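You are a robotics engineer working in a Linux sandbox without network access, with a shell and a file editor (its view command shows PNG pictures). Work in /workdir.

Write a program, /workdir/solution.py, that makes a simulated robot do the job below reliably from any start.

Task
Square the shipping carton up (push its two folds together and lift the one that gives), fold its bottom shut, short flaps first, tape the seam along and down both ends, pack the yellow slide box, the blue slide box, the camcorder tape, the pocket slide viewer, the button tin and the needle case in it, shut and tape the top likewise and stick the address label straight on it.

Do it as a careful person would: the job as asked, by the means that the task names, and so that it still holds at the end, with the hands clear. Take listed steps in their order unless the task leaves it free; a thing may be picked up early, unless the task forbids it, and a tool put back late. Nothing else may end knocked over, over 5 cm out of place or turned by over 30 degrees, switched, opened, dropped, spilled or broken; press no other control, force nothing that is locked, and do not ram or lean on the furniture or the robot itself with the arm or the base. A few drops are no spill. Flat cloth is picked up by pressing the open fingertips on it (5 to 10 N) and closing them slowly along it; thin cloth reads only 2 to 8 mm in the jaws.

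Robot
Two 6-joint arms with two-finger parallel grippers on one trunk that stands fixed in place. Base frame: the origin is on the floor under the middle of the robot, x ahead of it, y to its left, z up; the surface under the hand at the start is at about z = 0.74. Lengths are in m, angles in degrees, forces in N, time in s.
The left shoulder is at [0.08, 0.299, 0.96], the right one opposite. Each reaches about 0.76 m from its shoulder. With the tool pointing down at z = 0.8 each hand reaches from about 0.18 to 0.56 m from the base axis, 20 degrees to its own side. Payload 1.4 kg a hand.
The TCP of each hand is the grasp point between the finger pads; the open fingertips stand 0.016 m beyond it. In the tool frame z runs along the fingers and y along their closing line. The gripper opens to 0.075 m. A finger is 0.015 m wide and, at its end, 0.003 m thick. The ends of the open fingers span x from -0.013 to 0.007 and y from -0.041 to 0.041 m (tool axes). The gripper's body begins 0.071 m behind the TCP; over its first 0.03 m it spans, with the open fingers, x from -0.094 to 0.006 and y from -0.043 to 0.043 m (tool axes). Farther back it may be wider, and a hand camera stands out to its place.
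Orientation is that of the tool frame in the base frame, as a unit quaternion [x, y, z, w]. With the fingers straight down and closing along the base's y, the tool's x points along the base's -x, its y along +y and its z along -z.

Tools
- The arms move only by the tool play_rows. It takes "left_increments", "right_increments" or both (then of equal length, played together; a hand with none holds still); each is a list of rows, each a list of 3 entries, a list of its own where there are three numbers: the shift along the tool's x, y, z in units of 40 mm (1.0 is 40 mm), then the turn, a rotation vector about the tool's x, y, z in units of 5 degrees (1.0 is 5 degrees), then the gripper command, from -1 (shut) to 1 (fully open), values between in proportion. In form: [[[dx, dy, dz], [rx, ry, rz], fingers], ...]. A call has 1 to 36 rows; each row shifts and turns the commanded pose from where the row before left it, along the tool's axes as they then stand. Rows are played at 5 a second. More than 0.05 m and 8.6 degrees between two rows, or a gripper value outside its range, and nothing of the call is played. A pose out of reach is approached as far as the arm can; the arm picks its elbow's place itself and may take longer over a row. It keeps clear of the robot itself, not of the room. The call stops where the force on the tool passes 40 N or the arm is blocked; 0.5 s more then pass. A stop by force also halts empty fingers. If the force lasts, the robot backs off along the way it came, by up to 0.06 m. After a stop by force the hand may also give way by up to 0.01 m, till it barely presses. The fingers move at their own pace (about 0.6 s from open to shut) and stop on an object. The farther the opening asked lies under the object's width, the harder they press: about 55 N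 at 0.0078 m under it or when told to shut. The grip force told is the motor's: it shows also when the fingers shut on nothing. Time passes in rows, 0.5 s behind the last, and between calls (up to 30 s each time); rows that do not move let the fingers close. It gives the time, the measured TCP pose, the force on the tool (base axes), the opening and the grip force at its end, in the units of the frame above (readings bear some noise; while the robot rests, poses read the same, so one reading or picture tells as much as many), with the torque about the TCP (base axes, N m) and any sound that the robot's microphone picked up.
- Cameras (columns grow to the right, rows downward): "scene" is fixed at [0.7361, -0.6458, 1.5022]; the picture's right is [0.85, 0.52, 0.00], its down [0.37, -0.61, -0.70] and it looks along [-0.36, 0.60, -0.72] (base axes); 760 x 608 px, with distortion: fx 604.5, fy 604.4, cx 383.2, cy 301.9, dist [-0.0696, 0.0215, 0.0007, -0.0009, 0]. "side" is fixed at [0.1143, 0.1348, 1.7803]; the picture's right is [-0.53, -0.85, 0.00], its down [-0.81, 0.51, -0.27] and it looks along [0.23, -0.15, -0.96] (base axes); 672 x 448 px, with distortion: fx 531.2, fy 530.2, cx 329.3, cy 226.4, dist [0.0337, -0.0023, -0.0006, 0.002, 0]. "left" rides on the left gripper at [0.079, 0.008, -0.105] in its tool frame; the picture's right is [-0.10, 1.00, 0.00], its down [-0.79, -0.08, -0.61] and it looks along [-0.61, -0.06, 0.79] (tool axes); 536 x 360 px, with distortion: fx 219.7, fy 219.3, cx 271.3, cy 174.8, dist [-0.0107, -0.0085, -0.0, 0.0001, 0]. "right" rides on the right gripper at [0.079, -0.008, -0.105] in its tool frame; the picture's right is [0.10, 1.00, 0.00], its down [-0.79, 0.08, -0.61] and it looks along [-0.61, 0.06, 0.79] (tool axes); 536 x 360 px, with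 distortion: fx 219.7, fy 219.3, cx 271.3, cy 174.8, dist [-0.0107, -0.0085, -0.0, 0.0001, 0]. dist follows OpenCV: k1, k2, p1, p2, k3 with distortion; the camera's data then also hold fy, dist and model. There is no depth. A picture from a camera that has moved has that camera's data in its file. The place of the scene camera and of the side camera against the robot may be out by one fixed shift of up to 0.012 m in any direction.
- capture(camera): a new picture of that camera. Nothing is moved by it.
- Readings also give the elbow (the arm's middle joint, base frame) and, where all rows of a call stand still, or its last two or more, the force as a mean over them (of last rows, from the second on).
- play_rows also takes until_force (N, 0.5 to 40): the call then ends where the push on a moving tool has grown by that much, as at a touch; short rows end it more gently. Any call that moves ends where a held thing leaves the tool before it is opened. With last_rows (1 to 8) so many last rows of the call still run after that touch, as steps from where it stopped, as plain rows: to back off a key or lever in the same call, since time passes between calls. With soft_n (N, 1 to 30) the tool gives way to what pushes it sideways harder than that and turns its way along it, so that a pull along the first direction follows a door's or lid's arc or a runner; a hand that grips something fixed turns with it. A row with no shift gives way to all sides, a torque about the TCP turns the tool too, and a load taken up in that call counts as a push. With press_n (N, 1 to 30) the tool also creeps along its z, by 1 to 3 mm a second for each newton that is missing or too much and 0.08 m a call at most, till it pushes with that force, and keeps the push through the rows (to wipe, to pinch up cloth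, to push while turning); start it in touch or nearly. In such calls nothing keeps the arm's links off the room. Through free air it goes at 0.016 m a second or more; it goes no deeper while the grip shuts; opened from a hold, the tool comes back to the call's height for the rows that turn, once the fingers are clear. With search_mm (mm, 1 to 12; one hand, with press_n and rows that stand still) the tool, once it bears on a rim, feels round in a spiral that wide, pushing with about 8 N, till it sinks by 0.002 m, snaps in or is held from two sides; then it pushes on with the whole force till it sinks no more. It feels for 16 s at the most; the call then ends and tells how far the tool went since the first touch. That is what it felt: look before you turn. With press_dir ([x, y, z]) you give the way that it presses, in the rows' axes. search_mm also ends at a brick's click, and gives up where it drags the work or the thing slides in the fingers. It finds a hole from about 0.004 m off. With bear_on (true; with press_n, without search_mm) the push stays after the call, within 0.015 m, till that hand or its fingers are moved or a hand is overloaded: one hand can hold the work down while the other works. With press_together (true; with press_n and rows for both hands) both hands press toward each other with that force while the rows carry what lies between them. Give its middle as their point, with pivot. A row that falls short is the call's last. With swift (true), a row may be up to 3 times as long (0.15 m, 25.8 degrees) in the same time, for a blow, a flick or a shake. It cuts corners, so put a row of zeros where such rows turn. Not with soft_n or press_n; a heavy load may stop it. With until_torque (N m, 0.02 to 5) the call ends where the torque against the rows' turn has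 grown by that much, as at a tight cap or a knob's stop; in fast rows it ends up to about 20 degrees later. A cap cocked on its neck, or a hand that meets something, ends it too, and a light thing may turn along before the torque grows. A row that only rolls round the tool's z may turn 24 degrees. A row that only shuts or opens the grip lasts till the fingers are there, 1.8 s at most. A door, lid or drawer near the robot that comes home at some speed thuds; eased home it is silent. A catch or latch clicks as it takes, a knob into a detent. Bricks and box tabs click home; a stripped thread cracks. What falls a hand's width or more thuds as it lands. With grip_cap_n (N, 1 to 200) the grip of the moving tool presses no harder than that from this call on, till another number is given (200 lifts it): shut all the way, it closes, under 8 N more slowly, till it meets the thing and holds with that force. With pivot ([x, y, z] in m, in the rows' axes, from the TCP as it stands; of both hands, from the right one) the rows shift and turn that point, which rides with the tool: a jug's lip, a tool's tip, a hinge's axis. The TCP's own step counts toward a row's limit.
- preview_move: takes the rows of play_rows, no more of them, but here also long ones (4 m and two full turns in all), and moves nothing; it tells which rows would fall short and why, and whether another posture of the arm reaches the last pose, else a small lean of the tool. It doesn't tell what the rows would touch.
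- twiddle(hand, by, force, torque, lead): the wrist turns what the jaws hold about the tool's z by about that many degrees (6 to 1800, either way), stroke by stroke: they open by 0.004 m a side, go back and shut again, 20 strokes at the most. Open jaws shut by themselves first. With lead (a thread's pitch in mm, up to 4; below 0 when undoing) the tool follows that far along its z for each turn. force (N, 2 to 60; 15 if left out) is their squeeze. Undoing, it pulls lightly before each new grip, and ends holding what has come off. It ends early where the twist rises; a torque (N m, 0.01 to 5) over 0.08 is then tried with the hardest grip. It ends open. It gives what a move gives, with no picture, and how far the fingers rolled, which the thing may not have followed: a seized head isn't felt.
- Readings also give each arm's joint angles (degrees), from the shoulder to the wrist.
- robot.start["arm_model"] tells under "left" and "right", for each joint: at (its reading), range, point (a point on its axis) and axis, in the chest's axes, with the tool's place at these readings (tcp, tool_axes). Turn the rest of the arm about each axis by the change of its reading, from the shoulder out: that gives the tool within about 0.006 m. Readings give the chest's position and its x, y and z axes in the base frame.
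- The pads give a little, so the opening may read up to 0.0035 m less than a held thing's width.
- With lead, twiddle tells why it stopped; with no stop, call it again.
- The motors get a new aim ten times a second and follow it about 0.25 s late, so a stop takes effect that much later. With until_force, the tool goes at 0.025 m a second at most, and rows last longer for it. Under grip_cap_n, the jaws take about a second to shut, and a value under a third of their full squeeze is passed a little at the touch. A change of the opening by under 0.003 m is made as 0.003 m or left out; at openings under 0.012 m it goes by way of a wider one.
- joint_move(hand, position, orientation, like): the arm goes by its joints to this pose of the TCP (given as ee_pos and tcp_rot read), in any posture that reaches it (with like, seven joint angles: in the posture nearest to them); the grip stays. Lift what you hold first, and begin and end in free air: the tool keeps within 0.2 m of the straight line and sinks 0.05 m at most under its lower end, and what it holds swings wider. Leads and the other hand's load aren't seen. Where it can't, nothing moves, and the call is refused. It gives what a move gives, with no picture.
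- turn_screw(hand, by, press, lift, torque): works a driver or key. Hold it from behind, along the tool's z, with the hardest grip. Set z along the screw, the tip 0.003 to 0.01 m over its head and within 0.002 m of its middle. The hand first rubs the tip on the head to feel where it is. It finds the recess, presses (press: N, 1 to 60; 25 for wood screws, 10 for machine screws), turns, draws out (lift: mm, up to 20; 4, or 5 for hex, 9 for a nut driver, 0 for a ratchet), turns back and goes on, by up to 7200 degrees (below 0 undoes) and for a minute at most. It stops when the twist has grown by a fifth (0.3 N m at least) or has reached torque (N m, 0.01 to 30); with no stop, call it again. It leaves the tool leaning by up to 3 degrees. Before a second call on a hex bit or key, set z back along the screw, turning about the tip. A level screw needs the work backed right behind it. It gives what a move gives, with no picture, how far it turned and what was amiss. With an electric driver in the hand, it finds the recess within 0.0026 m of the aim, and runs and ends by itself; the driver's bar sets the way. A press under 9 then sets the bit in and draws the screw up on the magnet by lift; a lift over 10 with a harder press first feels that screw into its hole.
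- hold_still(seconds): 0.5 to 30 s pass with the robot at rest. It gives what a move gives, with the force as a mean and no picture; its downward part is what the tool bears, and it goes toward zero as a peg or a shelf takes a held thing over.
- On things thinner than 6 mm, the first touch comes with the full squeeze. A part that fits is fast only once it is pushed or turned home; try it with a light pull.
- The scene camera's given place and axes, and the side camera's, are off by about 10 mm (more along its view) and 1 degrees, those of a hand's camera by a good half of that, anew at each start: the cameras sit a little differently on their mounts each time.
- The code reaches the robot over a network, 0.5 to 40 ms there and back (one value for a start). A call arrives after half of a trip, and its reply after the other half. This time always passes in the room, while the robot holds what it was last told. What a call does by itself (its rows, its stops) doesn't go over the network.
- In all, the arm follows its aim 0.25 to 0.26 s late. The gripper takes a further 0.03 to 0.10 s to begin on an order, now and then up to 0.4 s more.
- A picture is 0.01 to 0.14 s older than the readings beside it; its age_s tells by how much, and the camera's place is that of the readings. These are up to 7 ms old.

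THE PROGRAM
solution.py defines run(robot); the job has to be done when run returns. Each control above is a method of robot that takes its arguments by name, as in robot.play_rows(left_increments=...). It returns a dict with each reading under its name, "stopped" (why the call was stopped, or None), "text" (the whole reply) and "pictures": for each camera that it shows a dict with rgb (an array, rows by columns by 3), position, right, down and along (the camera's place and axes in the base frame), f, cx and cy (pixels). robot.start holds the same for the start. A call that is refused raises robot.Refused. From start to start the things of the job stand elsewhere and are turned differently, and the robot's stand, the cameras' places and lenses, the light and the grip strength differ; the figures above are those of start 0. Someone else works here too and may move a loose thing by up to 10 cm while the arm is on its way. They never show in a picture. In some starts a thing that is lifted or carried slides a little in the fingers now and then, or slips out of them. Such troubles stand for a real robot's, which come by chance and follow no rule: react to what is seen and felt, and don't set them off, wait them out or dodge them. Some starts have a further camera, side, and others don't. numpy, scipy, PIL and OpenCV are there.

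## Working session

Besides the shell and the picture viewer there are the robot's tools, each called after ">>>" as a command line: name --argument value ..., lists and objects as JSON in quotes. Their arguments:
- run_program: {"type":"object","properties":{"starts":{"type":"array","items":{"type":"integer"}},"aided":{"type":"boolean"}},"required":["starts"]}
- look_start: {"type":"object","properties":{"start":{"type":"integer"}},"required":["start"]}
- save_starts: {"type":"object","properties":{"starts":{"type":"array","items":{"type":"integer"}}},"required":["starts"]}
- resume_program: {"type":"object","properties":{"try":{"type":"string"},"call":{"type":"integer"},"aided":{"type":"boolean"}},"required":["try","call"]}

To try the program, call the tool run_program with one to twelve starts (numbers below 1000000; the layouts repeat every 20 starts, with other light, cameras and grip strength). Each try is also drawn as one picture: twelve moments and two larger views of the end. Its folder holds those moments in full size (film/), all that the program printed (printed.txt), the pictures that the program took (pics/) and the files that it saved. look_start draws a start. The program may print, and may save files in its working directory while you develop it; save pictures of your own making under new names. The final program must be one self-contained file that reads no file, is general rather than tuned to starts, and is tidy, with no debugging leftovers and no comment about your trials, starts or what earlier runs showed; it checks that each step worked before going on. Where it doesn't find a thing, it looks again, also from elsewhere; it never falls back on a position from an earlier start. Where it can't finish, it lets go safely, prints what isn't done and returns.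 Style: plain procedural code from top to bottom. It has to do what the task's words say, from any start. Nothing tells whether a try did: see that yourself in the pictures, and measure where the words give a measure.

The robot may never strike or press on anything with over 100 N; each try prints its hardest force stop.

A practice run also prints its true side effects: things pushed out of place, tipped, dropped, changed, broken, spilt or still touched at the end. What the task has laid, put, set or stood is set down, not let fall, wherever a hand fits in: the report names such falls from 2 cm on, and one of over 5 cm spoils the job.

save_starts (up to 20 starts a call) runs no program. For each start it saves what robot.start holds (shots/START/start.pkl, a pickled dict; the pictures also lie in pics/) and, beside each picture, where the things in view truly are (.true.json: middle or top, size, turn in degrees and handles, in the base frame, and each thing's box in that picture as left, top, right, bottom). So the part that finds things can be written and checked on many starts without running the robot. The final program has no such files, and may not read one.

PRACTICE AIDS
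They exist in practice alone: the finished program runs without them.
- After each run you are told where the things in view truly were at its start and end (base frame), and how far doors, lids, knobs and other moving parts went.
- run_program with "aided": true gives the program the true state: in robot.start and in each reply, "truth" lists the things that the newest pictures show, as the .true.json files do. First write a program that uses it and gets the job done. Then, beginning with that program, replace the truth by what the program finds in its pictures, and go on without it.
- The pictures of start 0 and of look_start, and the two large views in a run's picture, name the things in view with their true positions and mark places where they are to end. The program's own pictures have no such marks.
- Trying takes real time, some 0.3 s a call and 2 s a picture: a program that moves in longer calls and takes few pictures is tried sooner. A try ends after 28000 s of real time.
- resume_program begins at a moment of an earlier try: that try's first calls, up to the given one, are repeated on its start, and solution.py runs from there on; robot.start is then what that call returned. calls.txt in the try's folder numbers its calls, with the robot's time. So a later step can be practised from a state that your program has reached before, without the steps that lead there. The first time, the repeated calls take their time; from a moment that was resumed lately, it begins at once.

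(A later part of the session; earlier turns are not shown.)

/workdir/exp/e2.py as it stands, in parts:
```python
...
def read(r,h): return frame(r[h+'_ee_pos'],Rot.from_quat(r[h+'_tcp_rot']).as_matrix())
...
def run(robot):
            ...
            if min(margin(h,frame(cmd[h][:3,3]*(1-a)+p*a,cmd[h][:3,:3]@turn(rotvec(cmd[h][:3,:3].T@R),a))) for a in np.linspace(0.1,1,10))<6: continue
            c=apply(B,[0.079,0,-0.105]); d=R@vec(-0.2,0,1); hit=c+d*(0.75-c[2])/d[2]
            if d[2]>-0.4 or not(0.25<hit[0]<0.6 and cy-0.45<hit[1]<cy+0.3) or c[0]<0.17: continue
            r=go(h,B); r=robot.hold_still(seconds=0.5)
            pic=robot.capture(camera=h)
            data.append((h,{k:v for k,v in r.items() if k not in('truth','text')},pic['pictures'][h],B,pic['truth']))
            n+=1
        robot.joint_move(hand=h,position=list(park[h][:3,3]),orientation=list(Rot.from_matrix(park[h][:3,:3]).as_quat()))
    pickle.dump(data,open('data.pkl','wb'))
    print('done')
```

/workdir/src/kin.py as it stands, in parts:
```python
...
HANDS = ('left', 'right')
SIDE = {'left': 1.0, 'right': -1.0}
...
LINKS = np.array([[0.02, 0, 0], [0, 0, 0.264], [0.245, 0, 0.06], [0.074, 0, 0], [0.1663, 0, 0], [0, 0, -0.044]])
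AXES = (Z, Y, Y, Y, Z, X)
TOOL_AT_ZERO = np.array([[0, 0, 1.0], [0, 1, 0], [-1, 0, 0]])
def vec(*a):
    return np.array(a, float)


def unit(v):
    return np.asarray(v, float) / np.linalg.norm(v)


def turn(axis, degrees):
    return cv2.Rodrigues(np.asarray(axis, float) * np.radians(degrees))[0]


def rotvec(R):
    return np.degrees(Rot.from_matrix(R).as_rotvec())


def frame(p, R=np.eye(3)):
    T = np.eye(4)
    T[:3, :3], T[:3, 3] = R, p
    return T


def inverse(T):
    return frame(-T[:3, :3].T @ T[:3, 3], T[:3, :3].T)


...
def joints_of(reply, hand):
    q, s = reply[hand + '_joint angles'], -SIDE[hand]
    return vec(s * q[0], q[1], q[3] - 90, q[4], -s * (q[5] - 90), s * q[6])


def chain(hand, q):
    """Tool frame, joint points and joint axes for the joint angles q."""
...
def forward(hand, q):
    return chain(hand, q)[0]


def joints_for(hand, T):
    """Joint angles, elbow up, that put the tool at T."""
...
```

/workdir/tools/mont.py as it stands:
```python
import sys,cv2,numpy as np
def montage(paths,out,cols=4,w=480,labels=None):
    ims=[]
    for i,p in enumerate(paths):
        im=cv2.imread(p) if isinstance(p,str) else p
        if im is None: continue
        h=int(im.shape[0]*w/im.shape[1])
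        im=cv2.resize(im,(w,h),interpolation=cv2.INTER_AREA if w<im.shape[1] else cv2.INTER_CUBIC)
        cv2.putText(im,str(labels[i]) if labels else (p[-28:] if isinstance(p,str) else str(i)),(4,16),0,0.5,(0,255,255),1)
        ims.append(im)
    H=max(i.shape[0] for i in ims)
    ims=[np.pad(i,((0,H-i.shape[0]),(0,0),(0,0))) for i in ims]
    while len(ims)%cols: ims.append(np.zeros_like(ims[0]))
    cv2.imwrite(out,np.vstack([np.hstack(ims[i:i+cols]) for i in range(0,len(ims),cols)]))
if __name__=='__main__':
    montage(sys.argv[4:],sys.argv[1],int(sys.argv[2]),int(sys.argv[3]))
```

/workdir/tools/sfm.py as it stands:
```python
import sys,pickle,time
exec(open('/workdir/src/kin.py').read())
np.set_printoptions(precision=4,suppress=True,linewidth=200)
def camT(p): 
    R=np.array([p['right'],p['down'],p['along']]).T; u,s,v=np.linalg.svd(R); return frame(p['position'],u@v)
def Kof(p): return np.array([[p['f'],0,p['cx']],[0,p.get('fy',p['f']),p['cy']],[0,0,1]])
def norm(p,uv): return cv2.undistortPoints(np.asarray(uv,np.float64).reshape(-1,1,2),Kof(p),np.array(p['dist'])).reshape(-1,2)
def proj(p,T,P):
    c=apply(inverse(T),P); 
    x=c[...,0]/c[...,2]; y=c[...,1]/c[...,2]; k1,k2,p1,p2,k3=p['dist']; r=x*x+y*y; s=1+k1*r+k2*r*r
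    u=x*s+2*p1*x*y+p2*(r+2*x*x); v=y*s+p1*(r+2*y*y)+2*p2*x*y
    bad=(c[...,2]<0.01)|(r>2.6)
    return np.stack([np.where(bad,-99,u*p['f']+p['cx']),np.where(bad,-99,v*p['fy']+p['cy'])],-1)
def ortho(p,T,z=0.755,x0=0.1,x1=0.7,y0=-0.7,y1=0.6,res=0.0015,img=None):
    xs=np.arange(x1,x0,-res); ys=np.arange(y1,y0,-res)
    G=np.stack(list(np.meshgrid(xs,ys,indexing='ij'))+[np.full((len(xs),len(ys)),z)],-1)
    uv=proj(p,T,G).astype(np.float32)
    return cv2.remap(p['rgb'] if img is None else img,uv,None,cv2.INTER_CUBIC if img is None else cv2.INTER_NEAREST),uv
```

View /workdir/v/m.png

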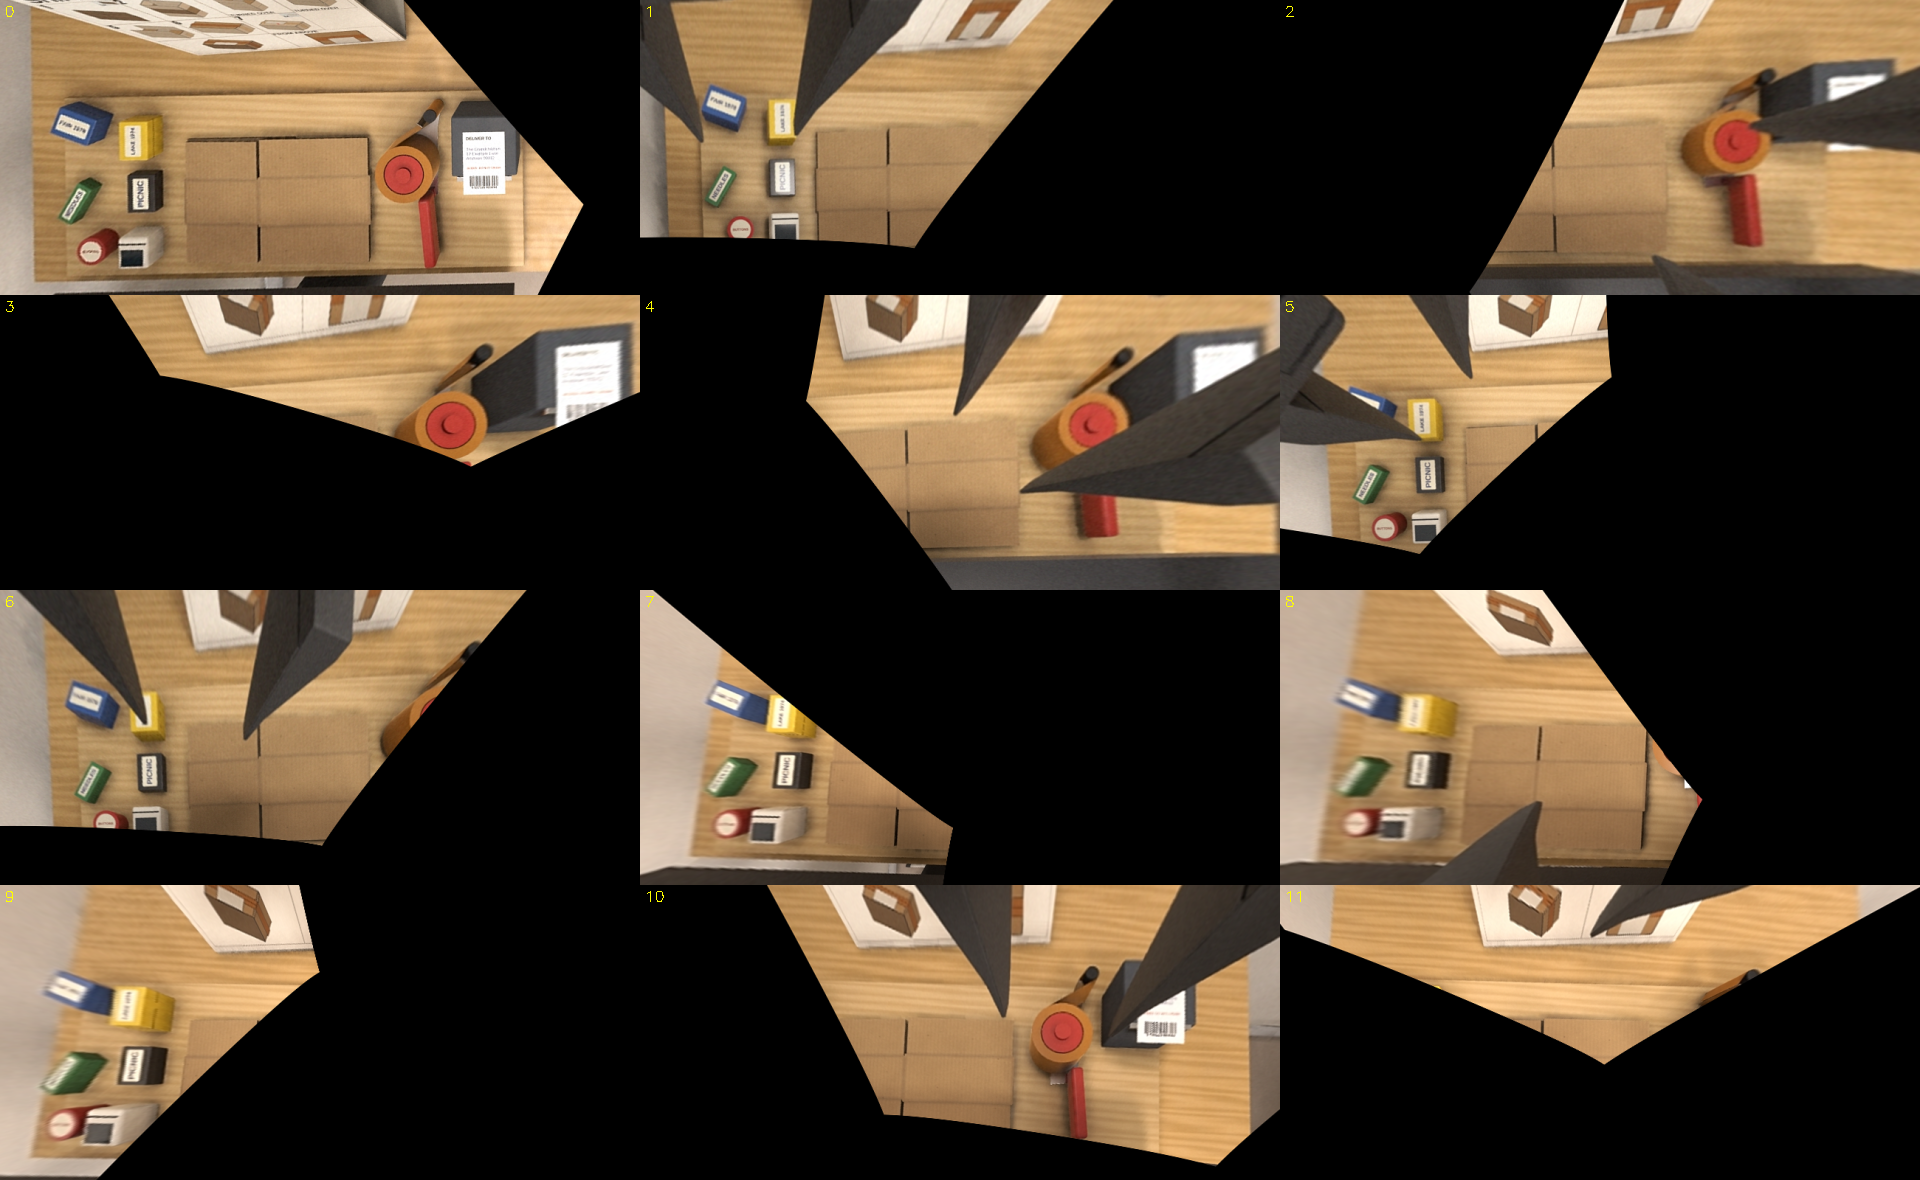

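```bash
cd /workdir; cat >> tools/sfm.py <<'E'
import scipy.sparse as sp
from scipy.sparse.csgraph import connected_components
sift=cv2.SIFT_create(nfeatures=1500,contrastThreshold=0.015,edgeThreshold=8,enable_precise_upscale=True)
def feats(p,T,mask):
    g=cv2.cvtColor(p['rgb'],cv2.COLOR_RGB2GRAY)
    out=[]
    k,d=sift.detectAndCompute(g,mask)
    uv=np.array([a.pt for a in k if a.size<14]); d=d[[a.size<14 for a in k]]
    o,m=ortho(p,T,res=0.0016); om,_=ortho(p,T,res=0.0016,img=mask); om=cv2.erode(om,np.ones((13,13),np.uint8))
    k2,d2=sift.detectAndCompute(cv2.cvtColor(o,cv2.COLOR_RGB2GRAY),om)
    if len(k2)>2:
        keep=[a.size<14 for a in k2]
        xy=np.array([a.pt for a in k2])[keep]
        P=np.c_[0.7-xy[:,1]*0.0016,0.6-xy[:,0]*0.0016,np.full(len(xy),0.755)]
        uv=np.r_[uv,proj(p,T,P)]; d=np.r_[d,d2[keep]]
    d=np.sqrt(d/d.sum(1,keepdims=True))
    return uv,norm(p,uv),d.astype(np.float32)
def rays(T,n):
    r=np.c_[n,np.ones(len(n))]@T[:3,:3].T; return r/np.linalg.norm(r,axis=1,keepdims=True)
def match(F,Ts,i,j,tol,ransac):
    S=F[i][2]@F[j][2].T
    ri,rj=rays(Ts[i],F[i][1]),rays(Ts[j],F[j][1]); b=unit(Ts[j][:3,3]-Ts[i][:3,3])
    ni=np.cross(b,ri); ni/=np.linalg.norm(ni,axis=1,keepdims=True)
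    ok=(abs(ni@rj.T)<tol)&((ri@b)[:,None]>(rj@b)[None]-tol)
    S2=np.where(ok,S,0)
    a=S2.argmax(1); idx=np.arange(len(a)); s=S2[idx,a]
    near=np.linalg.norm(F[j][0][a][:,None]-F[j][0][None],axis=2)<3
    sec=np.where(near,0,S if not ransac else S2).max(1)
    good=(S2.argmax(0)[a]==idx)&(s>0.92)&(np.sqrt(1-s)<(0.8 if ransac else 0.9)*np.sqrt(1-sec))
    m=np.c_[idx[good],a[good]]
    if not ransac: return m if len(m)>=4 else m[:0]
    if len(m)<14: return m[:0]
    E,inl=cv2.findEssentialMat(F[i][1][m[:,0]],F[j][1][m[:,1]],np.eye(3),cv2.RANSAC,0.99,1.0/220)
    m=m[inl.ravel()>0]
    return m if len(m)>=12 else m[:0]
def tracks(F,M):
    off=np.cumsum([0]+[len(f[0]) for f in F]); cam=np.repeat(np.arange(len(F)),np.diff(off)); N=np.vstack([f[1] for f in F])
    e=np.vstack([m+[off[i],off[j]] for (i,j),m in M.items()])
    _,lab=connected_components(sp.coo_matrix((np.ones(len(e)),(e[:,0],e[:,1])),shape=(off[-1],)*2),directed=False)
    keep=np.bincount(lab)[lab]>=3
    return cam[keep],np.unique(lab[keep],return_inverse=True)[1],N[keep]
def triang(Ts,cam,pt,n,w=None):
    r=np.einsum('nij,nj->ni',Ts[cam,:3,:3],np.c_[n,np.ones(len(n))]); r/=np.linalg.norm(r,axis=1,keepdims=True)
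    A=np.eye(3)-r[:,:,None]*r[:,None]
    H=np.zeros((pt.max()+1,3,3)); g=np.zeros((pt.max()+1,3))
    np.add.at(H,pt,A+1e-4*np.eye(3)); np.add.at(g,pt,np.einsum('nij,nj->ni',A,Ts[cam,:3,3])+1e-4*(Ts[cam,:3,3]+0.5*r))
    return np.linalg.solve(H,g[...,None])[...,0]
def bundle(poses,th,prior,cam,pt,n,fs,scales,jac=None):
    Ts=poses(th); P=triang(Ts,cam,pt,n); nc=len(Ts); npt=len(P); no=len(cam)
    for sc in scales:
        Ts=poses(th)
        if jac is None:
            G=np.zeros((nc*6,len(th)))
            for k in range(len(th)):
                e=np.zeros(len(th)); e[k]=prior[k]*1e-3; T2=poses(th+e)
                G[:,k]=np.c_[T2[:,:3,3]-Ts[:,:3,3],Rot.from_matrix(T2[:,:3,:3]@Ts[:,:3,:3].transpose(0,2,1)).as_rotvec()].ravel()/e[k]
        else: G=jac
        Rt=Ts[cam,:3,:3].transpose(0,2,1); d=P[pt]-Ts[cam,:3,3]; c=np.einsum('nij,nj->ni',Rt,d); z=np.maximum(c[:,2],0.03)
        res=(c[:,:2]/z[:,None]-n)*fs[cam,None]; e=np.linalg.norm(res,axis=1)
        w=np.sqrt(1/(1+(e/sc)**2))*(c[:,2]>0.05)/0.4
        if sc<1.5: w=w*(e<4*sc)
        Jc=np.zeros((no,2,3)); Jc[:,0,0]=Jc[:,1,1]=1/z; Jc[:,:,2]=-c[:,:2]/z[:,None]**2
        Jp=(Jc@Rt)*(fs[cam]*w)[:,None,None]
        Jt=np.concatenate([-Jp,np.cross(Jp,d[:,None])],2); r=(res*w[:,None]).ravel()
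        A=sp.bsr_matrix((Jt,cam,np.arange(no+1)),shape=(2*no,6*nc)).tocsr(); B=sp.bsr_matrix((Jp,pt,np.arange(no+1)),shape=(2*no,3*npt)).tocsr()
        V=np.zeros((npt,3,3)); np.add.at(V,pt,Jp.transpose(0,2,1)@Jp); V+=np.eye(3)*20
        Vi=sp.bsr_matrix((np.linalg.inv(V),np.arange(npt),np.arange(npt+1))).tocsr()
        W=A.T@B; S=(A.T@A-W@Vi@W.T).toarray(); g=A.T@r-W@(Vi@(B.T@r))
        H=G.T@S@G+np.diag(prior**-2.); st=-np.linalg.solve(H,G.T@g+th/prior**2)
        th=th+st; P=P-(Vi@(B.T@r+W.T@(G@st))).reshape(-1,3)
    return th,P,e,H,S
def solve_run(path):
    D=pickle.load(open(path,'rb')); masks={}
    for h in HANDS:
        A=np.array([d[2]['rgb'].max(2) for d in D if d[0]==h]); 
        if len(A): masks[h]=cv2.erode((np.percentile(A,80,axis=0)>125).astype(np.uint8)*255,np.ones((13,13),np.uint8))
    T0=np.array([camT(d[2]) for d in D]); fs=np.array([d[2]['f'] for d in D])
    F=[feats(d[2],T,masks.get(d[0],np.full(d[2]['rgb'].shape[:2],255,np.uint8))) for d,T in zip(D,T0)]
    def poses(th):
        t=th.reshape(-1,6); T=T0.copy(); T[:,:3,3]+=t[:,:3]; T[:,:3,:3]=Rot.from_rotvec(t[:,3:]).as_matrix()@T0[:,:3,:3]; return T
    th=np.zeros(len(D)*6); prior=np.tile([0.006]*3+[0.05]*3,len(D))
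    for it in range(2):
        Ts=poses(th); t=time.time()
        M={(i,j):match(F,Ts,i,j,0.14 if it==0 else 0.012,it==0) for i in range(len(D)) for j in range(i) if Ts[i,:3,2]@Ts[j,:3,2]>0.5 or j<2}
        cam,pt,n=tracks(F,M)
        th,P,e,H,S=bundle(poses,th,prior,cam,pt,n,fs,[10,10,5,5,3,3,2,2,1,1,1,0.7,0.7,0.5,0.5] if it==0 else [3,2,2,1,1,.7,.7,.5,.5,.5],np.eye(len(th)))
        print(time.time()-t,len(P),len(e),np.median(e),(e<1).mean(),np.bincount(cam[e<1],minlength=len(D)))
    pickle.dump((poses(th),T0,P,cam,pt,n,e,H,S,fs),open(path.replace('data.pkl','sfm.pkl').replace('runs/','v/').replace('/sfm','_sfm'),'wb'))
E
python3 - <<'E'
exec(open('tools/sfm.py').read())
for s in (1,0,5): solve_run(f'runs/003_start{s}/data.pkl')
E
```

```text
Still running in the background as job /tmp/bash_jobs.1000/d0405608816e (pid 1285).
```

```bash
cat /tmp/bash_jobs.1000/d0405608816e/std*; ls -la /workdir/v
```

```text
total 2572
drwxr-xr-x  2 agent agent    4096 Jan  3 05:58 .
drwxr-xr-x 10 agent agent    4096 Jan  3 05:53 ..
-rw-r--r--  1 agent agent 1589890 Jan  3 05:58 m.png
-rw-r--r--  1 agent agent  513882 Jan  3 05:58 m2.png
-rw-r--r--  1 agent agent  259292 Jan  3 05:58 med_left.png
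-rw-r--r--  1 agent agent  250241 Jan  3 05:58 med_right.png
```

```bash
cd /workdir; kill -- -$(cat /tmp/bash_jobs.1000/d0405608816e/pid); python3 - <<'E'
s=open('tools/sfm.py').read()
a=s.index('def match('); b=s.index('    if not ransac: return')
s=s[:a]+'''CACHE={}
def match(F,Ts,i,j,tol,ransac):
    if ransac:
        S=F[i][2]@F[j][2].T
        a=S.argmax(1); idx=np.arange(len(a)); s=S[idx,a]
        k=(s>0.92)&(S.max(0)[a]==s); idx,a,s=idx[k],a[k],s[k]
        u=F[j][0].astype(np.float32)
        near=abs(u[a,0][:,None]-u[:,0])+abs(u[a,1][:,None]-u[:,1])<4
        sec=np.where(near,0,S[idx]).max(1) if len(a) else s
        CACHE[i,j]=np.c_[idx,a],np.sqrt((1-s)/(1-sec))
    m,ratio=CACHE[i,j]
    m=m[ratio<(0.82 if ransac else 0.92)]
    ri,rj=rays(Ts[i],F[i][1][m[:,0]]),rays(Ts[j],F[j][1][m[:,1]]); b=unit(Ts[j][:3,3]-Ts[i][:3,3])
    ni=np.cross(b,ri); ni/=np.linalg.norm(ni,axis=1,keepdims=True)
    m=m[(abs((ni*rj).sum(1))<tol)&(ri@b>rj@b-tol)]
'''+s[b:]
s=s.replace('nfeatures=1500','nfeatures=600').replace("print(time.time()-t,","print(np.mean([len(f[0]) for f in F]),time.time()-t,").replace("minlength=len(D)))","minlength=len(D)),flush=True)")
open('tools/sfm.py','w').write(s)
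E
timeout 500 python3 - <<'E'
exec(open('tools/sfm.py').read())
for s in (1,0,5): solve_run(f'runs/003_start{s}/data.pkl')
E
```

```text
823.195652173913 39.84931993484497 2931 30971 0.8942750133997676 0.5170643505214556 [109 294 240 106 208 154 208 166 163 194 241 168 125 136 195 145 304 189  53 175 257 170 128 121 239 186 160 143 159 145  20 192  77 114 224 155 305 174 268 135 149 198 219 115 185 181 189 257 143
 132 126 226 215 172 151  38 117  76 118  78 312 172 194 176 240 221 118 168 259 196  90 246 182 226 165 117 281 154 112 121 167  68 158 239 215 228 101 152 206 233 202 265]Traceback (most recent call last):
  File "<stdin>", line 2, in <module>
  File "<string>", line 106, in solve_run
  File "<string>", line 48, in match
KeyError: (3, 2)
```

```bash
cd /workdir; sed -i 's/if Ts\[i,:3,2\]@Ts\[j,:3,2\]>0.5 or/if T0[i,:3,2]@T0[j,:3,2]>0.5 or/; s/,np.bincount(cam\[e<1\],minlength=len(D))//' tools/sfm.py
timeout 550 python3 - <<'E'
exec(open('tools/sfm.py').read())
for s in (1,0,5): solve_run(f'runs/003_start{s}/data.pkl')
E
```

```text
823.195652173913 41.47698402404785 2931 30971 0.8942750133997676 0.5170643505214556
823.195652173913 3.3175394535064697 2871 40704 9.316961130366376 0.3560583726415094
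766.7934782608696 39.13811635971069 2910 28958 0.7516777391702668 0.5498998549623593
766.7934782608696 3.01806378364563 2760 36938 5.210935074666688 0.38093562185283447
792.0652173913044 35.12623476982117 2876 29620 0.7730354709466909 0.5462862930452397
792.0652173913044 2.3045785427093506 2729 39251 6.810506773835354 0.37025808259662174
```

```bash
cd /workdir; cat >> tools/sfm.py <<'E'
def pairfit(poses,th,prior,I,J,a,b,fs,scales,jac=None,wt=1.0):
    for sc in scales:
        Ts=poses(th); nc=len(Ts)
        if jac is None:
            G=np.zeros((nc*6,len(th)))
            for k in range(len(th)):
                e=np.zeros(len(th)); e[k]=prior[k]*1e-3; T2=poses(th+e)
                G[:,k]=np.c_[T2[:,:3,3]-Ts[:,:3,3],Rot.from_matrix(T2[:,:3,:3]@Ts[:,:3,:3].transpose(0,2,1)).as_rotvec()].ravel()/e[k]
        else: G=jac
        ri=np.einsum('nij,nj->ni',Ts[I,:3,:3],a); rj=np.einsum('nij,nj->ni',Ts[J,:3,:3],b)
        B=Ts[J,:3,3]-Ts[I,:3,3]; L=np.linalg.norm(B,axis=1,keepdims=True); B=B/L
        ci,cj=np.cross(B,ri),np.cross(B,rj)
        wi,wj=fs[I,None]**-2.,fs[J,None]**-2.
        s=np.sqrt((cj*cj*wi+ci*ci*wj).sum(1,keepdims=True))
        e=(ri*cj).sum(1,keepdims=True)/s
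        bi,bj=(B*ri).sum(1,keepdims=True),(B*rj).sum(1,keepdims=True)
        dB=np.cross(rj,ri)/s+e/s**2*(bj*rj*wi+bi*ri*wj); dB=(dB-B*(dB*B).sum(1,keepdims=True))/L
        di=np.cross(ri,cj/s+e/s**2*bi*B*wj); dj=np.cross(rj,-ci/s+e/s**2*bj*B*wi)
        w=wt/(1+(e/sc)**2)/0.4
        A=sp.csr_matrix(((np.c_[-dB,di,dB,dj]*w).ravel(),np.c_[I[:,None]*6+np.arange(6),J[:,None]*6+np.arange(6)].ravel(),np.arange(len(e)+1)*12),shape=(len(e),6*nc))
        S=(A.T@A).toarray(); g=A.T@(e*w).ravel()
        H=G.T@S@G+np.diag(prior**-2.); th=th-np.linalg.solve(H,G.T@g+th/prior**2)
    return th,abs(e.ravel()),H,S
def stack(F,M):
    I=np.concatenate([np.full(len(m),i) for (i,j),m in M.items()]); J=np.concatenate([np.full(len(m),j) for (i,j),m in M.items()])
    a=rays(np.eye(4),np.vstack([F[i][1][m[:,0]] for (i,j),m in M.items()])); b=rays(np.eye(4),np.vstack([F[j][1][m[:,1]] for (i,j),m in M.items()]))
    return I,J,a,b
def solve_run(path):
    D=pickle.load(open(path,'rb')); masks={}
    for h in HANDS:
        A=np.array([d[2]['rgb'].max(2) for d in D if d[0]==h]); 
        if len(A): masks[h]=cv2.erode((np.percentile(A,80,axis=0)>125).astype(np.uint8)*255,np.ones((13,13),np.uint8))
    T0=np.array([camT(d[2]) for d in D]); fs=np.array([d[2]['f'] for d in D])
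    F=[feats(d[2],T,masks.get(d[0],np.full(d[2]['rgb'].shape[:2],255,np.uint8))) for d,T in zip(D,T0)]
    def poses(th):
        t=th.reshape(-1,6); T=T0.copy(); T[:,:3,3]+=t[:,:3]; T[:,:3,:3]=Rot.from_rotvec(t[:,3:]).as_matrix()@T0[:,:3,:3]; return T
    th=np.zeros(len(D)*6); prior=np.tile([0.006]*3+[0.05]*3,len(D))
    for it in range(2):
        Ts=poses(th); t=time.time()
        M={(i,j):match(F,Ts,i,j,0.14 if it==0 else 0.012,it==0) for i in range(len(D)) for j in range(i) if T0[i,:3,2]@T0[j,:3,2]>0.5 or j<2}
        I,J,a,b=stack(F,M)
        th,e,H,S=pairfit(poses,th,prior,I,J,a,b,fs,[20,20,10,10,5,5,3,3,2,2,1,1,1] if it==0 else [3,2,2,1,1,1,1,1,1,1,1,1],np.eye(len(th)),0.3)
        print(time.time()-t,len(e),np.median(e),(e<1).mean(),flush=True)
    pickle.dump((poses(th),T0,I,J,a,b,e,H,S,fs),open(path.replace('data.pkl','sfm.pkl').replace('runs/','v/').replace('/sfm','_sfm'),'wb'))
E
timeout 550 python3 - <<'E'
exec(open('tools/sfm.py').read())
for s in (1,0,5): solve_run(f'runs/003_start{s}/data.pkl')
E
cat > tools/fit1.py <<'E'
exec(open('tools/sfm.py').read())
np.set_printoptions(precision=2)
MASS=[0.12,1.3,0.85,0.46,0.37,0.7]
def gravity(h,q):
    T,P,A=chain(h,q)
    com=[P[1],(P[1]+P[2])/2,(P[2]+P[3])/2,P[3]*0.25+P[4]*0.75,P[4]+0.035*T[:3,2],P[4]+0.08*T[:3,2]]
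    return np.array([sum(np.cross(com[k]-P[j],[0,0,-9.81*MASS[k]])@A[j] for k in range(j,6)) for j in range(6)]),T
for s in (1,0,5):
    D=pickle.load(open(f'runs/003_start{s}/data.pkl','rb'))
    Ts,T0,I,J,a,b,e,H,S,fs=pickle.load(open(f'v/003_start{s}_sfm.pkl','rb'))
    for h in HANDS:
        k=[i for i,d in enumerate(D) if d[0]==h]
        E=np.array([np.r_[(Ts[i,:3,3]-T0[i,:3,3])*1000,rotvec(Ts[i,:3,:3]@T0[i,:3,:3].T)] for i in k])
        Rt=np.array([forward(h,joints_of(D[i][1],h))[:3,:3] for i in k])
        Et=np.c_[np.einsum('nji,nj->ni',Rt,E[:,:3]),np.einsum('nji,nj->ni',Rt,E[:,3:])]
        print(s,h,'world',E.mean(0),E.std(0),'tool',Et.mean(0),Et.std(0))
E
python3 tools/fit1.py
```

```text
37.222679138183594 72672 0.15766037986631928 0.9406098634962572
2.7610878944396973 101781 0.1937603790363374 0.9050313909275798
33.8877215385437 65503 0.15739513232452065 0.9426591148497016
3.909029483795166 89984 0.1956497757720091 0.905049786628734
33.688836336135864 73425 0.16093308123317396 0.9462036091249575
4.926513433456421 102008 0.1946319811389148 0.9095659163987139
1 left world [ 0.95 -0.33  1.65  0.67  1.23 -1.39] [3.65 5.43 3.87 1.45 0.59 0.21] tool [ 3.06 -0.04 -2.87  0.58  0.97  1.45] [4.04 4.26 3.09 1.31 0.88 0.74]
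1 right world [-1.15 -0.26 -1.39 -0.58 -2.29  1.58] [1.97 3.11 2.56 0.64 0.67 0.36] tool [ 2.04  1.86  0.07  0.89 -0.78 -2.27] [1.46 2.45 2.79 1.22 0.77 0.65]
0 left world [-5.53  0.12  2.57 -0.74 -2.39 -0.45] [2.61 1.46 2.51 0.56 0.34 0.19] tool [ 2.05 -1.52 -3.48 -0.66 -1.54  1.18] [4.08 3.42 2.33 1.32 0.8  0.61]
0 right world [ 5.38 -0.47 -2.56 -0.91  3.72 -2.37] [7.6  6.02 4.88 1.92 0.69 0.52] tool [-3.2   4.08  4.15  0.88  2.4   2.36] [6.58 5.99 5.5  2.85 1.65 1.34]
5 left world [ 5.31 -0.06 -0.64 -1.38  0.63  7.82] [11.38  7.45  5.09  2.14  2.87  1.09] tool [-8.45 -9.28  2.73 -0.45 -0.21 -8.65] [6.77 3.28 4.23 1.   1.16 0.3 ]
5 right world [-5.51  0.35  0.46  0.48 -0.97 -0.05] [3.24 6.7  2.6  0.43 0.35 0.33] tool [ 7.65  3.34 -3.74  0.01 -1.01 -0.06] [2.12 1.58 1.49 0.54 0.4  0.32]
```

```bash
cd /workdir; cat > tools/fit2.py <<'E'
exec(open('tools/sfm.py').read())
np.set_printoptions(precision=2)
MASS=[0.12,1.3,0.85,0.46,0.37,0.7]
def gravity(h,q):
    T,P,A=chain(h,q)
    com=[P[1],(P[1]+P[2])/2,(P[2]+P[3])/2,P[3]*0.25+P[4]*0.75,P[4]+0.035*T[:3,2],P[4]+0.08*T[:3,2]]
    return np.array([sum(np.cross(com[k]-P[j],[0,0,-9.81*MASS[k]])@A[j] for k in range(j,6)) for j in range(6)])
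def chain2(h,q,geo):
    p,R=vec(0.06,0.3*SIDE[h],0.96),np.eye(3)
    for axis,link,angle,g in zip(AXES,LINKS,q,geo):
        p=p+R@g[:3]/1000; R=R@turn(g[3:],1)@turn(axis,angle); p=p+R@link
    return frame(p,R@TOOL_AT_ZERO)
def fitrun(run,combos):
    D=pickle.load(open(f'runs/{run}/data.pkl','rb'))
    Ts,T0,I,J,a,b,e,H,S,fs=pickle.load(open(f'v/{run}_sfm.pkl','rb'))
    Q=[joints_of(d[1],d[0]) if d[1] else None for d in D]
    mount={h:np.mean([inverse(forward(h,q))@T for d,q,T in zip(D,Q,T0) if d[0]==h],0) for h in HANDS}
    Q=[joints_for(d[0],T@np.linalg.inv(mount[d[0]])) if d[1] else None for d,T in zip(D,T0)]
    Gv=[gravity(d[0],q) if d[1] else None for d,q in zip(D,Q)]
    Tr=[q-joints_for(d[0],d[3]) if d[1] else None for d,q in zip(D,Q)]
    Dir=[np.tanh((Q[i]-Q[i-1])/3) if Q[i] is not None and Q[i-1] is not None else np.zeros(6) for i in range(len(D))]
    PR={'off':[3]*6,'cam':[5]*3+[0.6]*3,'grav':[1]*6,'gsign':[1]*6,'scale':[2]*6,'dir':[1]*6,'trk':[1]*6,'geo':([2]*3+[0.5]*3)*6,'cos':[2]*6}
    for names in combos:
        pr=np.array(sum([PR[n] for n in names],[])*2+([10]*3+[1]*3)*2,float); m=(len(pr)-12)//2
        def split(t):
            o={n:np.zeros(len(PR[n])) for n in PR}; k=0
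            for n in names: o[n]=t[k:k+len(PR[n])]; k+=len(PR[n])
            return o
        def poses(th):
            out=[]; P={'left':split(th[:m]),'right':split(th[m:2*m])}
            for i,d in enumerate(D):
                if d[0] in HANDS:
                    o=P[d[0]]; q=Q[i]+o['off']+o['grav']*Gv[i]+o['gsign']*np.tanh(Gv[i]/0.1)+o['scale']*np.radians(Q[i])+o['dir']*Dir[i]+o['trk']*Tr[i]+o['cos']*(1-np.cos(np.radians(Q[i])))
                    out.append((chain2(d[0],q,o['geo'].reshape(6,6)) if 'geo' in names else forward(d[0],q))@mount[d[0]]@frame(o['cam'][:3]/1000,turn(o['cam'][3:],1)))
                else:
                    t=th[2*m+6*(d[0]=='side'):][:6]; out.append(T0[i]@frame(t[:3]/1000,turn(t[3:],1)))
            return np.array(out)
        def diff(th):
            T=poses(th); return np.c_[T[:,:3,3]-Ts[:,:3,3],Rot.from_matrix(T[:,:3,:3]@Ts[:,:3,:3].transpose(0,2,1)).as_rotvec()].ravel()
        k=e<1
        th,e2,H2,S2=pairfit(poses,np.zeros(len(pr)),pr,I[k],J[k],a[k],b[k],fs,[100,30,10,5,3],wt=0.3)
        print(run,names,'rms',np.sqrt((e2**2).mean()).round(3),'free',np.sqrt((e[k]**2).mean()).round(3))
        for hh,t in (('L',th[:m]),('R',th[m:2*m])): print('   ',hh,' '.join(n+str(v) for n,v in split(t).items() if n in names and n!='geo'))
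        print('    scene',th[-12:],flush=True)
if __name__=='__main__':
  for s in (1,5): fitrun(f'003_start{s}',[['off','cam'],['off','cam','grav'],['off','cam','grav','dir'],['off','cam','grav','gsign'],['off','cam','grav','scale']])
E
timeout 550 python3 tools/fit2.py
```

```text
003_start1 ['off', 'cam'] rms 0.653 free 0.336
    L off[1.69 1.14 0.18 1.84 0.15 1.45] cam[ -1.34   5.36 -17.39  -0.41  -0.55  -0.31]
    R off[ 1.86  1.07 -0.27 -2.03 -0.2  -1.39] cam[ 5.62  3.31 -6.83  0.12 -0.05 -0.32]
    scene [ 43.55  -2.07  14.05   0.04  -1.63   0.17  -5.61 -15.01  -1.67  -0.57  -0.77  -2.22]
003_start1 ['off', 'cam', 'grav'] rms 0.581 free 0.336
    L off[1.55 0.07 0.07 1.87 0.09 1.44] cam[ -2.06   2.77 -13.08  -0.44  -0.47  -0.22] grav[0.   0.06 0.11 0.31 0.82 0.  ]
    R off[ 1.85 -0.15  0.64 -2.08 -0.15 -1.39] cam[ 5.79  0.86 -2.85  0.09 -0.08 -0.36] grav[ 0.    0.06 -0.05  0.41  0.77  0.  ]
    scene [ 38.36  -1.77  20.01  -0.    -1.42   0.16  -5.09 -13.03   2.81  -0.6   -0.79  -2.11]
003_start1 ['off', 'cam', 'grav', 'dir'] rms 0.483 free 0.336
    L off[ 1.52  0.46 -0.18  1.86  0.1   1.45] cam[ -2.13   2.66 -12.31  -0.43  -0.46  -0.21] grav[0.   0.05 0.1  0.37 0.78 0.  ] dir[-0.16 -0.02 -0.01  0.01 -0.04 -0.05]
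    R off[ 1.82  0.19  0.62 -2.2  -0.15 -1.38] cam[ 6.11  0.86 -2.89  0.09 -0.09 -0.38] grav[ 0.    0.05 -0.07  0.44  0.97  0.  ] dir[-0.14 -0.04 -0.03 -0.04  0.03 -0.03]
    scene [ 38.56   0.02  20.78   0.04  -1.38   0.25  -3.87 -16.28   4.99  -0.74  -0.83  -2.05]
003_start1 ['off', 'cam', 'grav', 'gsign'] rms 0.547 free 0.336
    L off[1.55 0.14 0.34 1.64 0.14 1.39] cam[ -1.94   2.78 -13.17  -0.43  -0.48  -0.24] grav[-0.    0.05  0.09  0.19  0.39 -0.  ] gsign[-0.    0.01  0.03  0.17  0.15 -0.  ]
    R off[ 1.91 -0.03  0.76 -2.28 -0.15 -1.36] cam[ 6.1   0.93 -2.69  0.09 -0.1  -0.38] grav[-0.    0.06 -0.06  0.31  0.46 -0.  ] gsign[-0.   -0.    0.09  0.13  0.1  -0.  ]
    scene [ 39.79  -0.95  21.41   0.02  -1.49   0.16  -5.32 -12.69   4.63  -0.62  -0.8   -2.15]
003_start1 ['off', 'cam', 'grav', 'scale'] rms 0.57 free 0.336
    L off[1.62 0.28 0.21 1.26 0.08 1.42] cam[ -2.14   3.3  -13.31  -0.46  -0.46  -0.21] grav[0.   0.05 0.12 0.41 0.24 0.  ] scale[-0.15  0.03  0.01  0.23 -0.29 -0.02]
    R off[ 2.09 -0.53  0.56 -2.   -0.14 -1.38] cam[ 5.91  1.49 -2.62  0.12 -0.09 -0.37] grav[ 0.    0.23 -0.12  0.33  2.27  0.  ] scale[-0.26 -1.37  0.    0.01  0.84 -0.06]
    scene [ 42.28  -1.06  22.22   0.05  -1.57   0.17  -5.14 -15.84   6.22  -0.71  -0.83  -2.21]
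003_start5 ['off', 'cam'] rms 0.672 free 0.333
    L off[ 0.41  1.02  0.4   0.35  1.23 -8.8 ] cam[ 2.71  9.1   4.41 -0.33  0.02 -0.52]
    R off[ 0.1   1.45 -0.41 -0.2   0.39 -0.01] cam[  2.2    0.62 -13.87  -0.69   0.1    0.01]
    scene [-17.75   3.75   6.25   0.61   0.36  -1.26  27.77 -33.78  -4.78  -1.33  -0.38   0.22]
003_start5 ['off', 'cam', 'grav'] rms 0.561 free 0.333
    L off[ 0.27 -0.59  0.12  0.73  1.14 -8.77] cam[ 2.12  6.25  9.23 -0.39  0.08 -0.45] grav[-0.    0.08  0.14  0.32  0.98 -0.  ]
    R off[ 0.18 -0.27  1.11 -0.29  0.44  0.02] cam[ 2.37 -1.66 -9.71 -0.71  0.06 -0.03] grav[-0.    0.07 -0.12  0.51  0.57 -0.  ]
    scene [-13.37   0.52  13.8    0.56   0.19  -1.13  27.1  -25.62   5.44  -1.16  -0.41   0.27]
003_start5 ['off', 'cam', 'grav', 'dir'] rms 0.464 free 0.333
    L off[ 0.22 -0.22 -0.18  0.81  1.13 -8.75] cam[ 2.02  5.7  10.17 -0.42  0.09 -0.44] grav[0.   0.08 0.12 0.37 0.95 0.  ] dir[-0.17 -0.04 -0.01  0.   -0.05 -0.03]
    R off[ 0.16 -0.04  0.9  -0.46  0.43  0.02] cam[ 2.17 -1.38 -9.75 -0.76  0.09 -0.  ] grav[ 0.    0.07 -0.08  0.47  0.71  0.  ] dir[-0.13 -0.04 -0.03 -0.01 -0.01 -0.07]
    scene [-15.62   0.97  15.14   0.56   0.25  -1.08  29.63 -25.04  10.3   -1.14  -0.46   0.36]
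003_start5 ['off', 'cam', 'grav', 'gsign'] rms 0.538 free 0.333
    L off[ 0.3  -0.53  0.54  0.49  1.16 -8.8 ] cam[ 2.26  6.29  9.23 -0.38  0.07 -0.47] grav[-0.    0.08  0.09  0.28  0.56 -0.  ] gsign[-0.   -0.07  0.05  0.15  0.15 -0.  ]
    R off[ 0.25 -0.09  1.02 -0.46  0.45  0.04] cam[ 2.67 -1.71 -9.61 -0.71  0.05 -0.06] grav[-0.    0.07 -0.11  0.42  0.65 -0.  ] gsign[-0.   -0.02  0.11  0.11 -0.03 -0.  ]
    scene [-12.64   1.53  15.07   0.59   0.17  -1.16  27.64 -26.49   7.36  -1.2   -0.44   0.23]
003_start5 ['off', 'cam', 'grav', 'scale'] rms 0.547 free 0.333
    L off[ 0.13  0.1   0.18  0.52  1.12 -8.8 ] cam[ 2.06  7.41  8.66 -0.45  0.09 -0.44] grav[-0.   -0.01  0.21  0.15 -0.18 -0.  ] scale[-0.28  0.13 -0.45 -0.22 -0.59 -0.04]
    R off[ 0.46  0.12  0.93 -0.1   0.48  0.05] cam[ 2.35 -0.88 -9.6  -0.76  0.05 -0.04] grav[-0.    0.08 -0.08  0.26  1.19 -0.  ] scale[-0.32 -0.59 -0.42 -0.31  0.36 -0.03]
    scene [-14.62   1.15  18.54   0.64   0.24  -1.2   30.1  -25.45  17.84  -1.15  -0.52   0.26]
```

```bash
cd /workdir; cat > tools/fit3.py <<'E'
import sys; sys.path.insert(0,'tools')
from fit2 import *
for s in (0,1,5): fitrun(f'003_start{s}',[['off','cam','grav','gsign','dir','trk']])
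fitrun(f'003_start1',[['off','cam','grav','gsign','dir','trk','geo']])
E
timeout 550 python3 tools/fit3.py
```

```text
003_start0 ['off', 'cam', 'grav', 'gsign', 'dir', 'trk'] rms 0.556 free 0.337
    L off[-2.19 -0.48  0.4  -1.79  0.24  0.11] cam[ 1.36  3.46 -6.32 -0.16  0.15  0.07] grav[0.   0.07 0.05 0.12 0.08 0.  ] gsign[0.   0.24 0.04 0.09 0.12 0.  ] dir[-0.15 -0.03 -0.02 -0.01 -0.04 -0.05] trk[ 0.  0.  0. -0. -0.  0.]
    R off[-2.85  0.26  0.67  4.16  1.89  1.87] cam[ 3.99 -4.24  8.61  0.11 -0.37 -0.35] grav[ 0.    0.07 -0.13  0.55  0.82  0.  ] gsign[0.   0.03 0.08 0.22 0.03 0.  ] dir[-0.09 -0.05 -0.03  0.02 -0.02 -0.03] trk[-0.03  0.02 -0.02  0.01  0.02 -0.05]
    scene [ -9.99  10.91  -8.03   0.6    0.22   1.9  -12.48 -18.37   8.69  -1.37   1.3    1.67]
003_start1 ['off', 'cam', 'grav', 'gsign', 'dir', 'trk'] rms 0.414 free 0.336
    L off[1.52 0.58 0.21 1.74 0.11 1.38] cam[ -2.22   2.67 -12.92  -0.49  -0.47  -0.21] grav[0.   0.04 0.01 0.3  0.21 0.  ] gsign[0.   0.07 0.02 0.17 0.13 0.  ] dir[-0.09 -0.    0.    0.01  0.    0.01] trk[0.29 0.07 0.04 0.05 0.14 0.14]
    R off[ 1.88  0.18  0.32 -2.14 -0.14 -1.34] cam[ 6.55  0.9  -2.8   0.09 -0.11 -0.41] grav[ 0.    0.05 -0.02  0.27  0.45  0.  ] gsign[0.   0.02 0.04 0.1  0.15 0.  ] dir[-0.09 -0.01 -0.01 -0.02  0.02  0.03] trk[0.34 0.02 0.02 0.03 0.05 0.16]
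    scene [ 39.04   0.52  21.47   0.08  -1.42   0.28  -3.28 -15.99   6.4   -0.75  -0.87  -2.03]
003_start5 ['off', 'cam', 'grav', 'gsign', 'dir', 'trk'] rms 0.416 free 0.333
    L off[ 0.26 -0.21  0.61  0.52  1.11 -8.79] cam[ 1.98  6.11  9.46 -0.42  0.08 -0.45] grav[-0.    0.07  0.01  0.34  0.5  -0.  ] gsign[-0.   -0.03  0.06  0.14  0.09 -0.  ] dir[-0.08 -0.    0.01  0.    0.02  0.04] trk[0.36 0.08 0.06 0.04 0.22 0.14]
    R off[ 0.29  0.14  0.68 -0.46  0.43  0.07] cam[ 2.61 -1.5  -9.75 -0.79  0.05 -0.05] grav[-0.    0.06 -0.07  0.35  0.38 -0.  ] gsign[-0.    0.01  0.07  0.1   0.08 -0.  ] dir[-0.09 -0.01 -0.02 -0.01 -0.   -0.02] trk[0.24 0.05 0.02 0.01 0.06 0.09]
    scene [-15.22   2.5   16.2    0.64   0.27  -1.13  30.37 -25.22  13.28  -1.15  -0.52   0.31]
003_start1 ['off', 'cam', 'grav', 'gsign', 'dir', 'trk', 'geo'] rms 0.4 free 0.336
    L off[0.95 0.71 0.24 1.67 0.2  1.43] cam[ -2.21   1.19 -10.8   -0.46  -0.47  -0.21] grav[0.   0.04 0.01 0.29 0.4  0.  ] gsign[0.   0.08 0.03 0.17 0.15 0.  ] dir[-0.09 -0.01  0.    0.01  0.    0.04] trk[0.32 0.06 0.04 0.05 0.14 0.22]
    R off[ 1.26  0.27  0.01 -2.01 -0.06 -1.33] cam[ 6.57  0.41 -3.    0.03 -0.11 -0.41] grav[0.   0.04 0.01 0.2  0.35 0.  ] gsign[0.   0.03 0.   0.09 0.17 0.  ] dir[-0.09 -0.01 -0.01 -0.02  0.02  0.01] trk[0.33 0.04 0.01 0.02 0.04 0.12]
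    scene [24.94 -0.57 15.19  0.02 -0.65  0.31 -1.44 -7.2   1.79 -0.17 -0.72 -1.44]
```

```bash
cd /workdir; python3 - <<'E'
exec(open('tools/sfm.py').read())
np.set_printoptions(precision=2)
cam={(0,'left'):[1.36,3.46,-6.32,-0.16,0.15,0.07],(0,'right'):[3.99,-4.24,8.61,0.11,-0.37,-0.35],(1,'left'):[-2.22,2.67,-12.92,-0.49,-0.47,-0.21],(1,'right'):[6.55,0.9,-2.8,0.09,-0.11,-0.41],(5,'left'):[1.98,6.11,9.46,-0.42,0.08,-0.45],(5,'right'):[2.61,-1.5,-9.75,-0.79,0.05,-0.05]}
ims=[]
for s in (0,1,5):
    D=pickle.load(open(f'runs/003_start{s}/data.pkl','rb'))
    for h in HANDS:
        d=[d for d in D if d[0]==h]
        A=np.median(np.array([x[2]['rgb'] for x in d]),0).astype(np.uint8)
        M=np.mean([inverse(forward(h,joints_of(x[1],h)))@camT(x[2]) for x in d],0)
        c=np.array(cam[s,h]); M2=M@frame(c[:3]/1000,turn(c[3:],1))
        print(s,h,M[:3,3]*1000,M2[:3,3]*1000)
        big=cv2.resize(A[120:240,170:370,::-1],None,fx=3,fy=3,interpolation=cv2.INTER_CUBIC)
        for y in (-0.041,-0.0375,0.0375,0.041):
            for x,z in ((0.0,0.016),(0.007,0.016),(-0.007,0.016)):
                u=proj(d[0][2],M2,vec(x,y,z)); u=(u-[170,120]+0.5)*3-0.5
                cv2.circle(big,(int(round(u[0])),int(round(u[1]))),1,(0,0,255) if x==0 else (255,0,0),-1)
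        ims.append(big)
        g=cv2.resize(A[...,0].astype(np.float32),None,fx=4,fy=4,interpolation=cv2.INTER_CUBIC)
        for lo,hi,sg in ((170,270,-1),(270,370,1)):
            w=g[480:800,lo*4:hi*4]; m=w<(np.percentile(w,2)+np.percentile(w,70))/2
            v,u=np.nonzero(m); k=v<v.min()+8
            uv=vec((u[k].mean()+.5)/4-.5+lo,(v.min())/4-.5+120)
            r=rays(M2,norm(d[0][2],uv))[0]; P=M2[:3,3]+r*(0.016-M2[2,3])/r[2]
            print('    ',uv,P*1000)
cv2.imwrite('v/m.png',np.hstack([np.vstack(ims[i:i+2]) for i in (0,2,4)]))
E
```

```text
0 left [  80.03    7.51 -104.81] [  81.02    8.98 -111.93]
     [210.71 155.5 ] [  2.79 -40.2   16.  ]
     [328.59 145.25] [ 3.14 40.37 16.  ]
0 right [  78.64   -7.36 -104.48] [ 77.13  -3.2  -95.07]
     [200.69 148.75] [  6.76 -38.74  16.  ]
     [330.41 160.75] [ 6.45 39.03 16.  ]
1 left [  80.04    7.56 -104.84] [  86.03    5.92 -116.69]
     [221.2 153. ] [  5.17 -39.5   16.  ]
     [333.39 143.75] [ 5.26 39.64 16.  ]
1 right [  78.6    -7.38 -104.45] [  80.23   -0.96 -107.21]
     [200.53 145.  ] [  4.91 -39.88  16.  ]
     [321.06 155.25] [ 5.4  38.95 16.  ]
5 left [  80.04    7.49 -104.85] [  69.28    8.42 -101.1 ]
     [204.4 144.5] [  4.93 -39.05  16.  ]
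     [334.59 134.5 ] [ 4.72 39.75 16.  ]
5 right [  78.63   -7.34 -104.56] [  86.     -5.44 -111.35]
     [209. 148.] [  4.01 -39.57  16.  ]
     [324.4  157.75] [ 3.84 40.04 16.  ]
```

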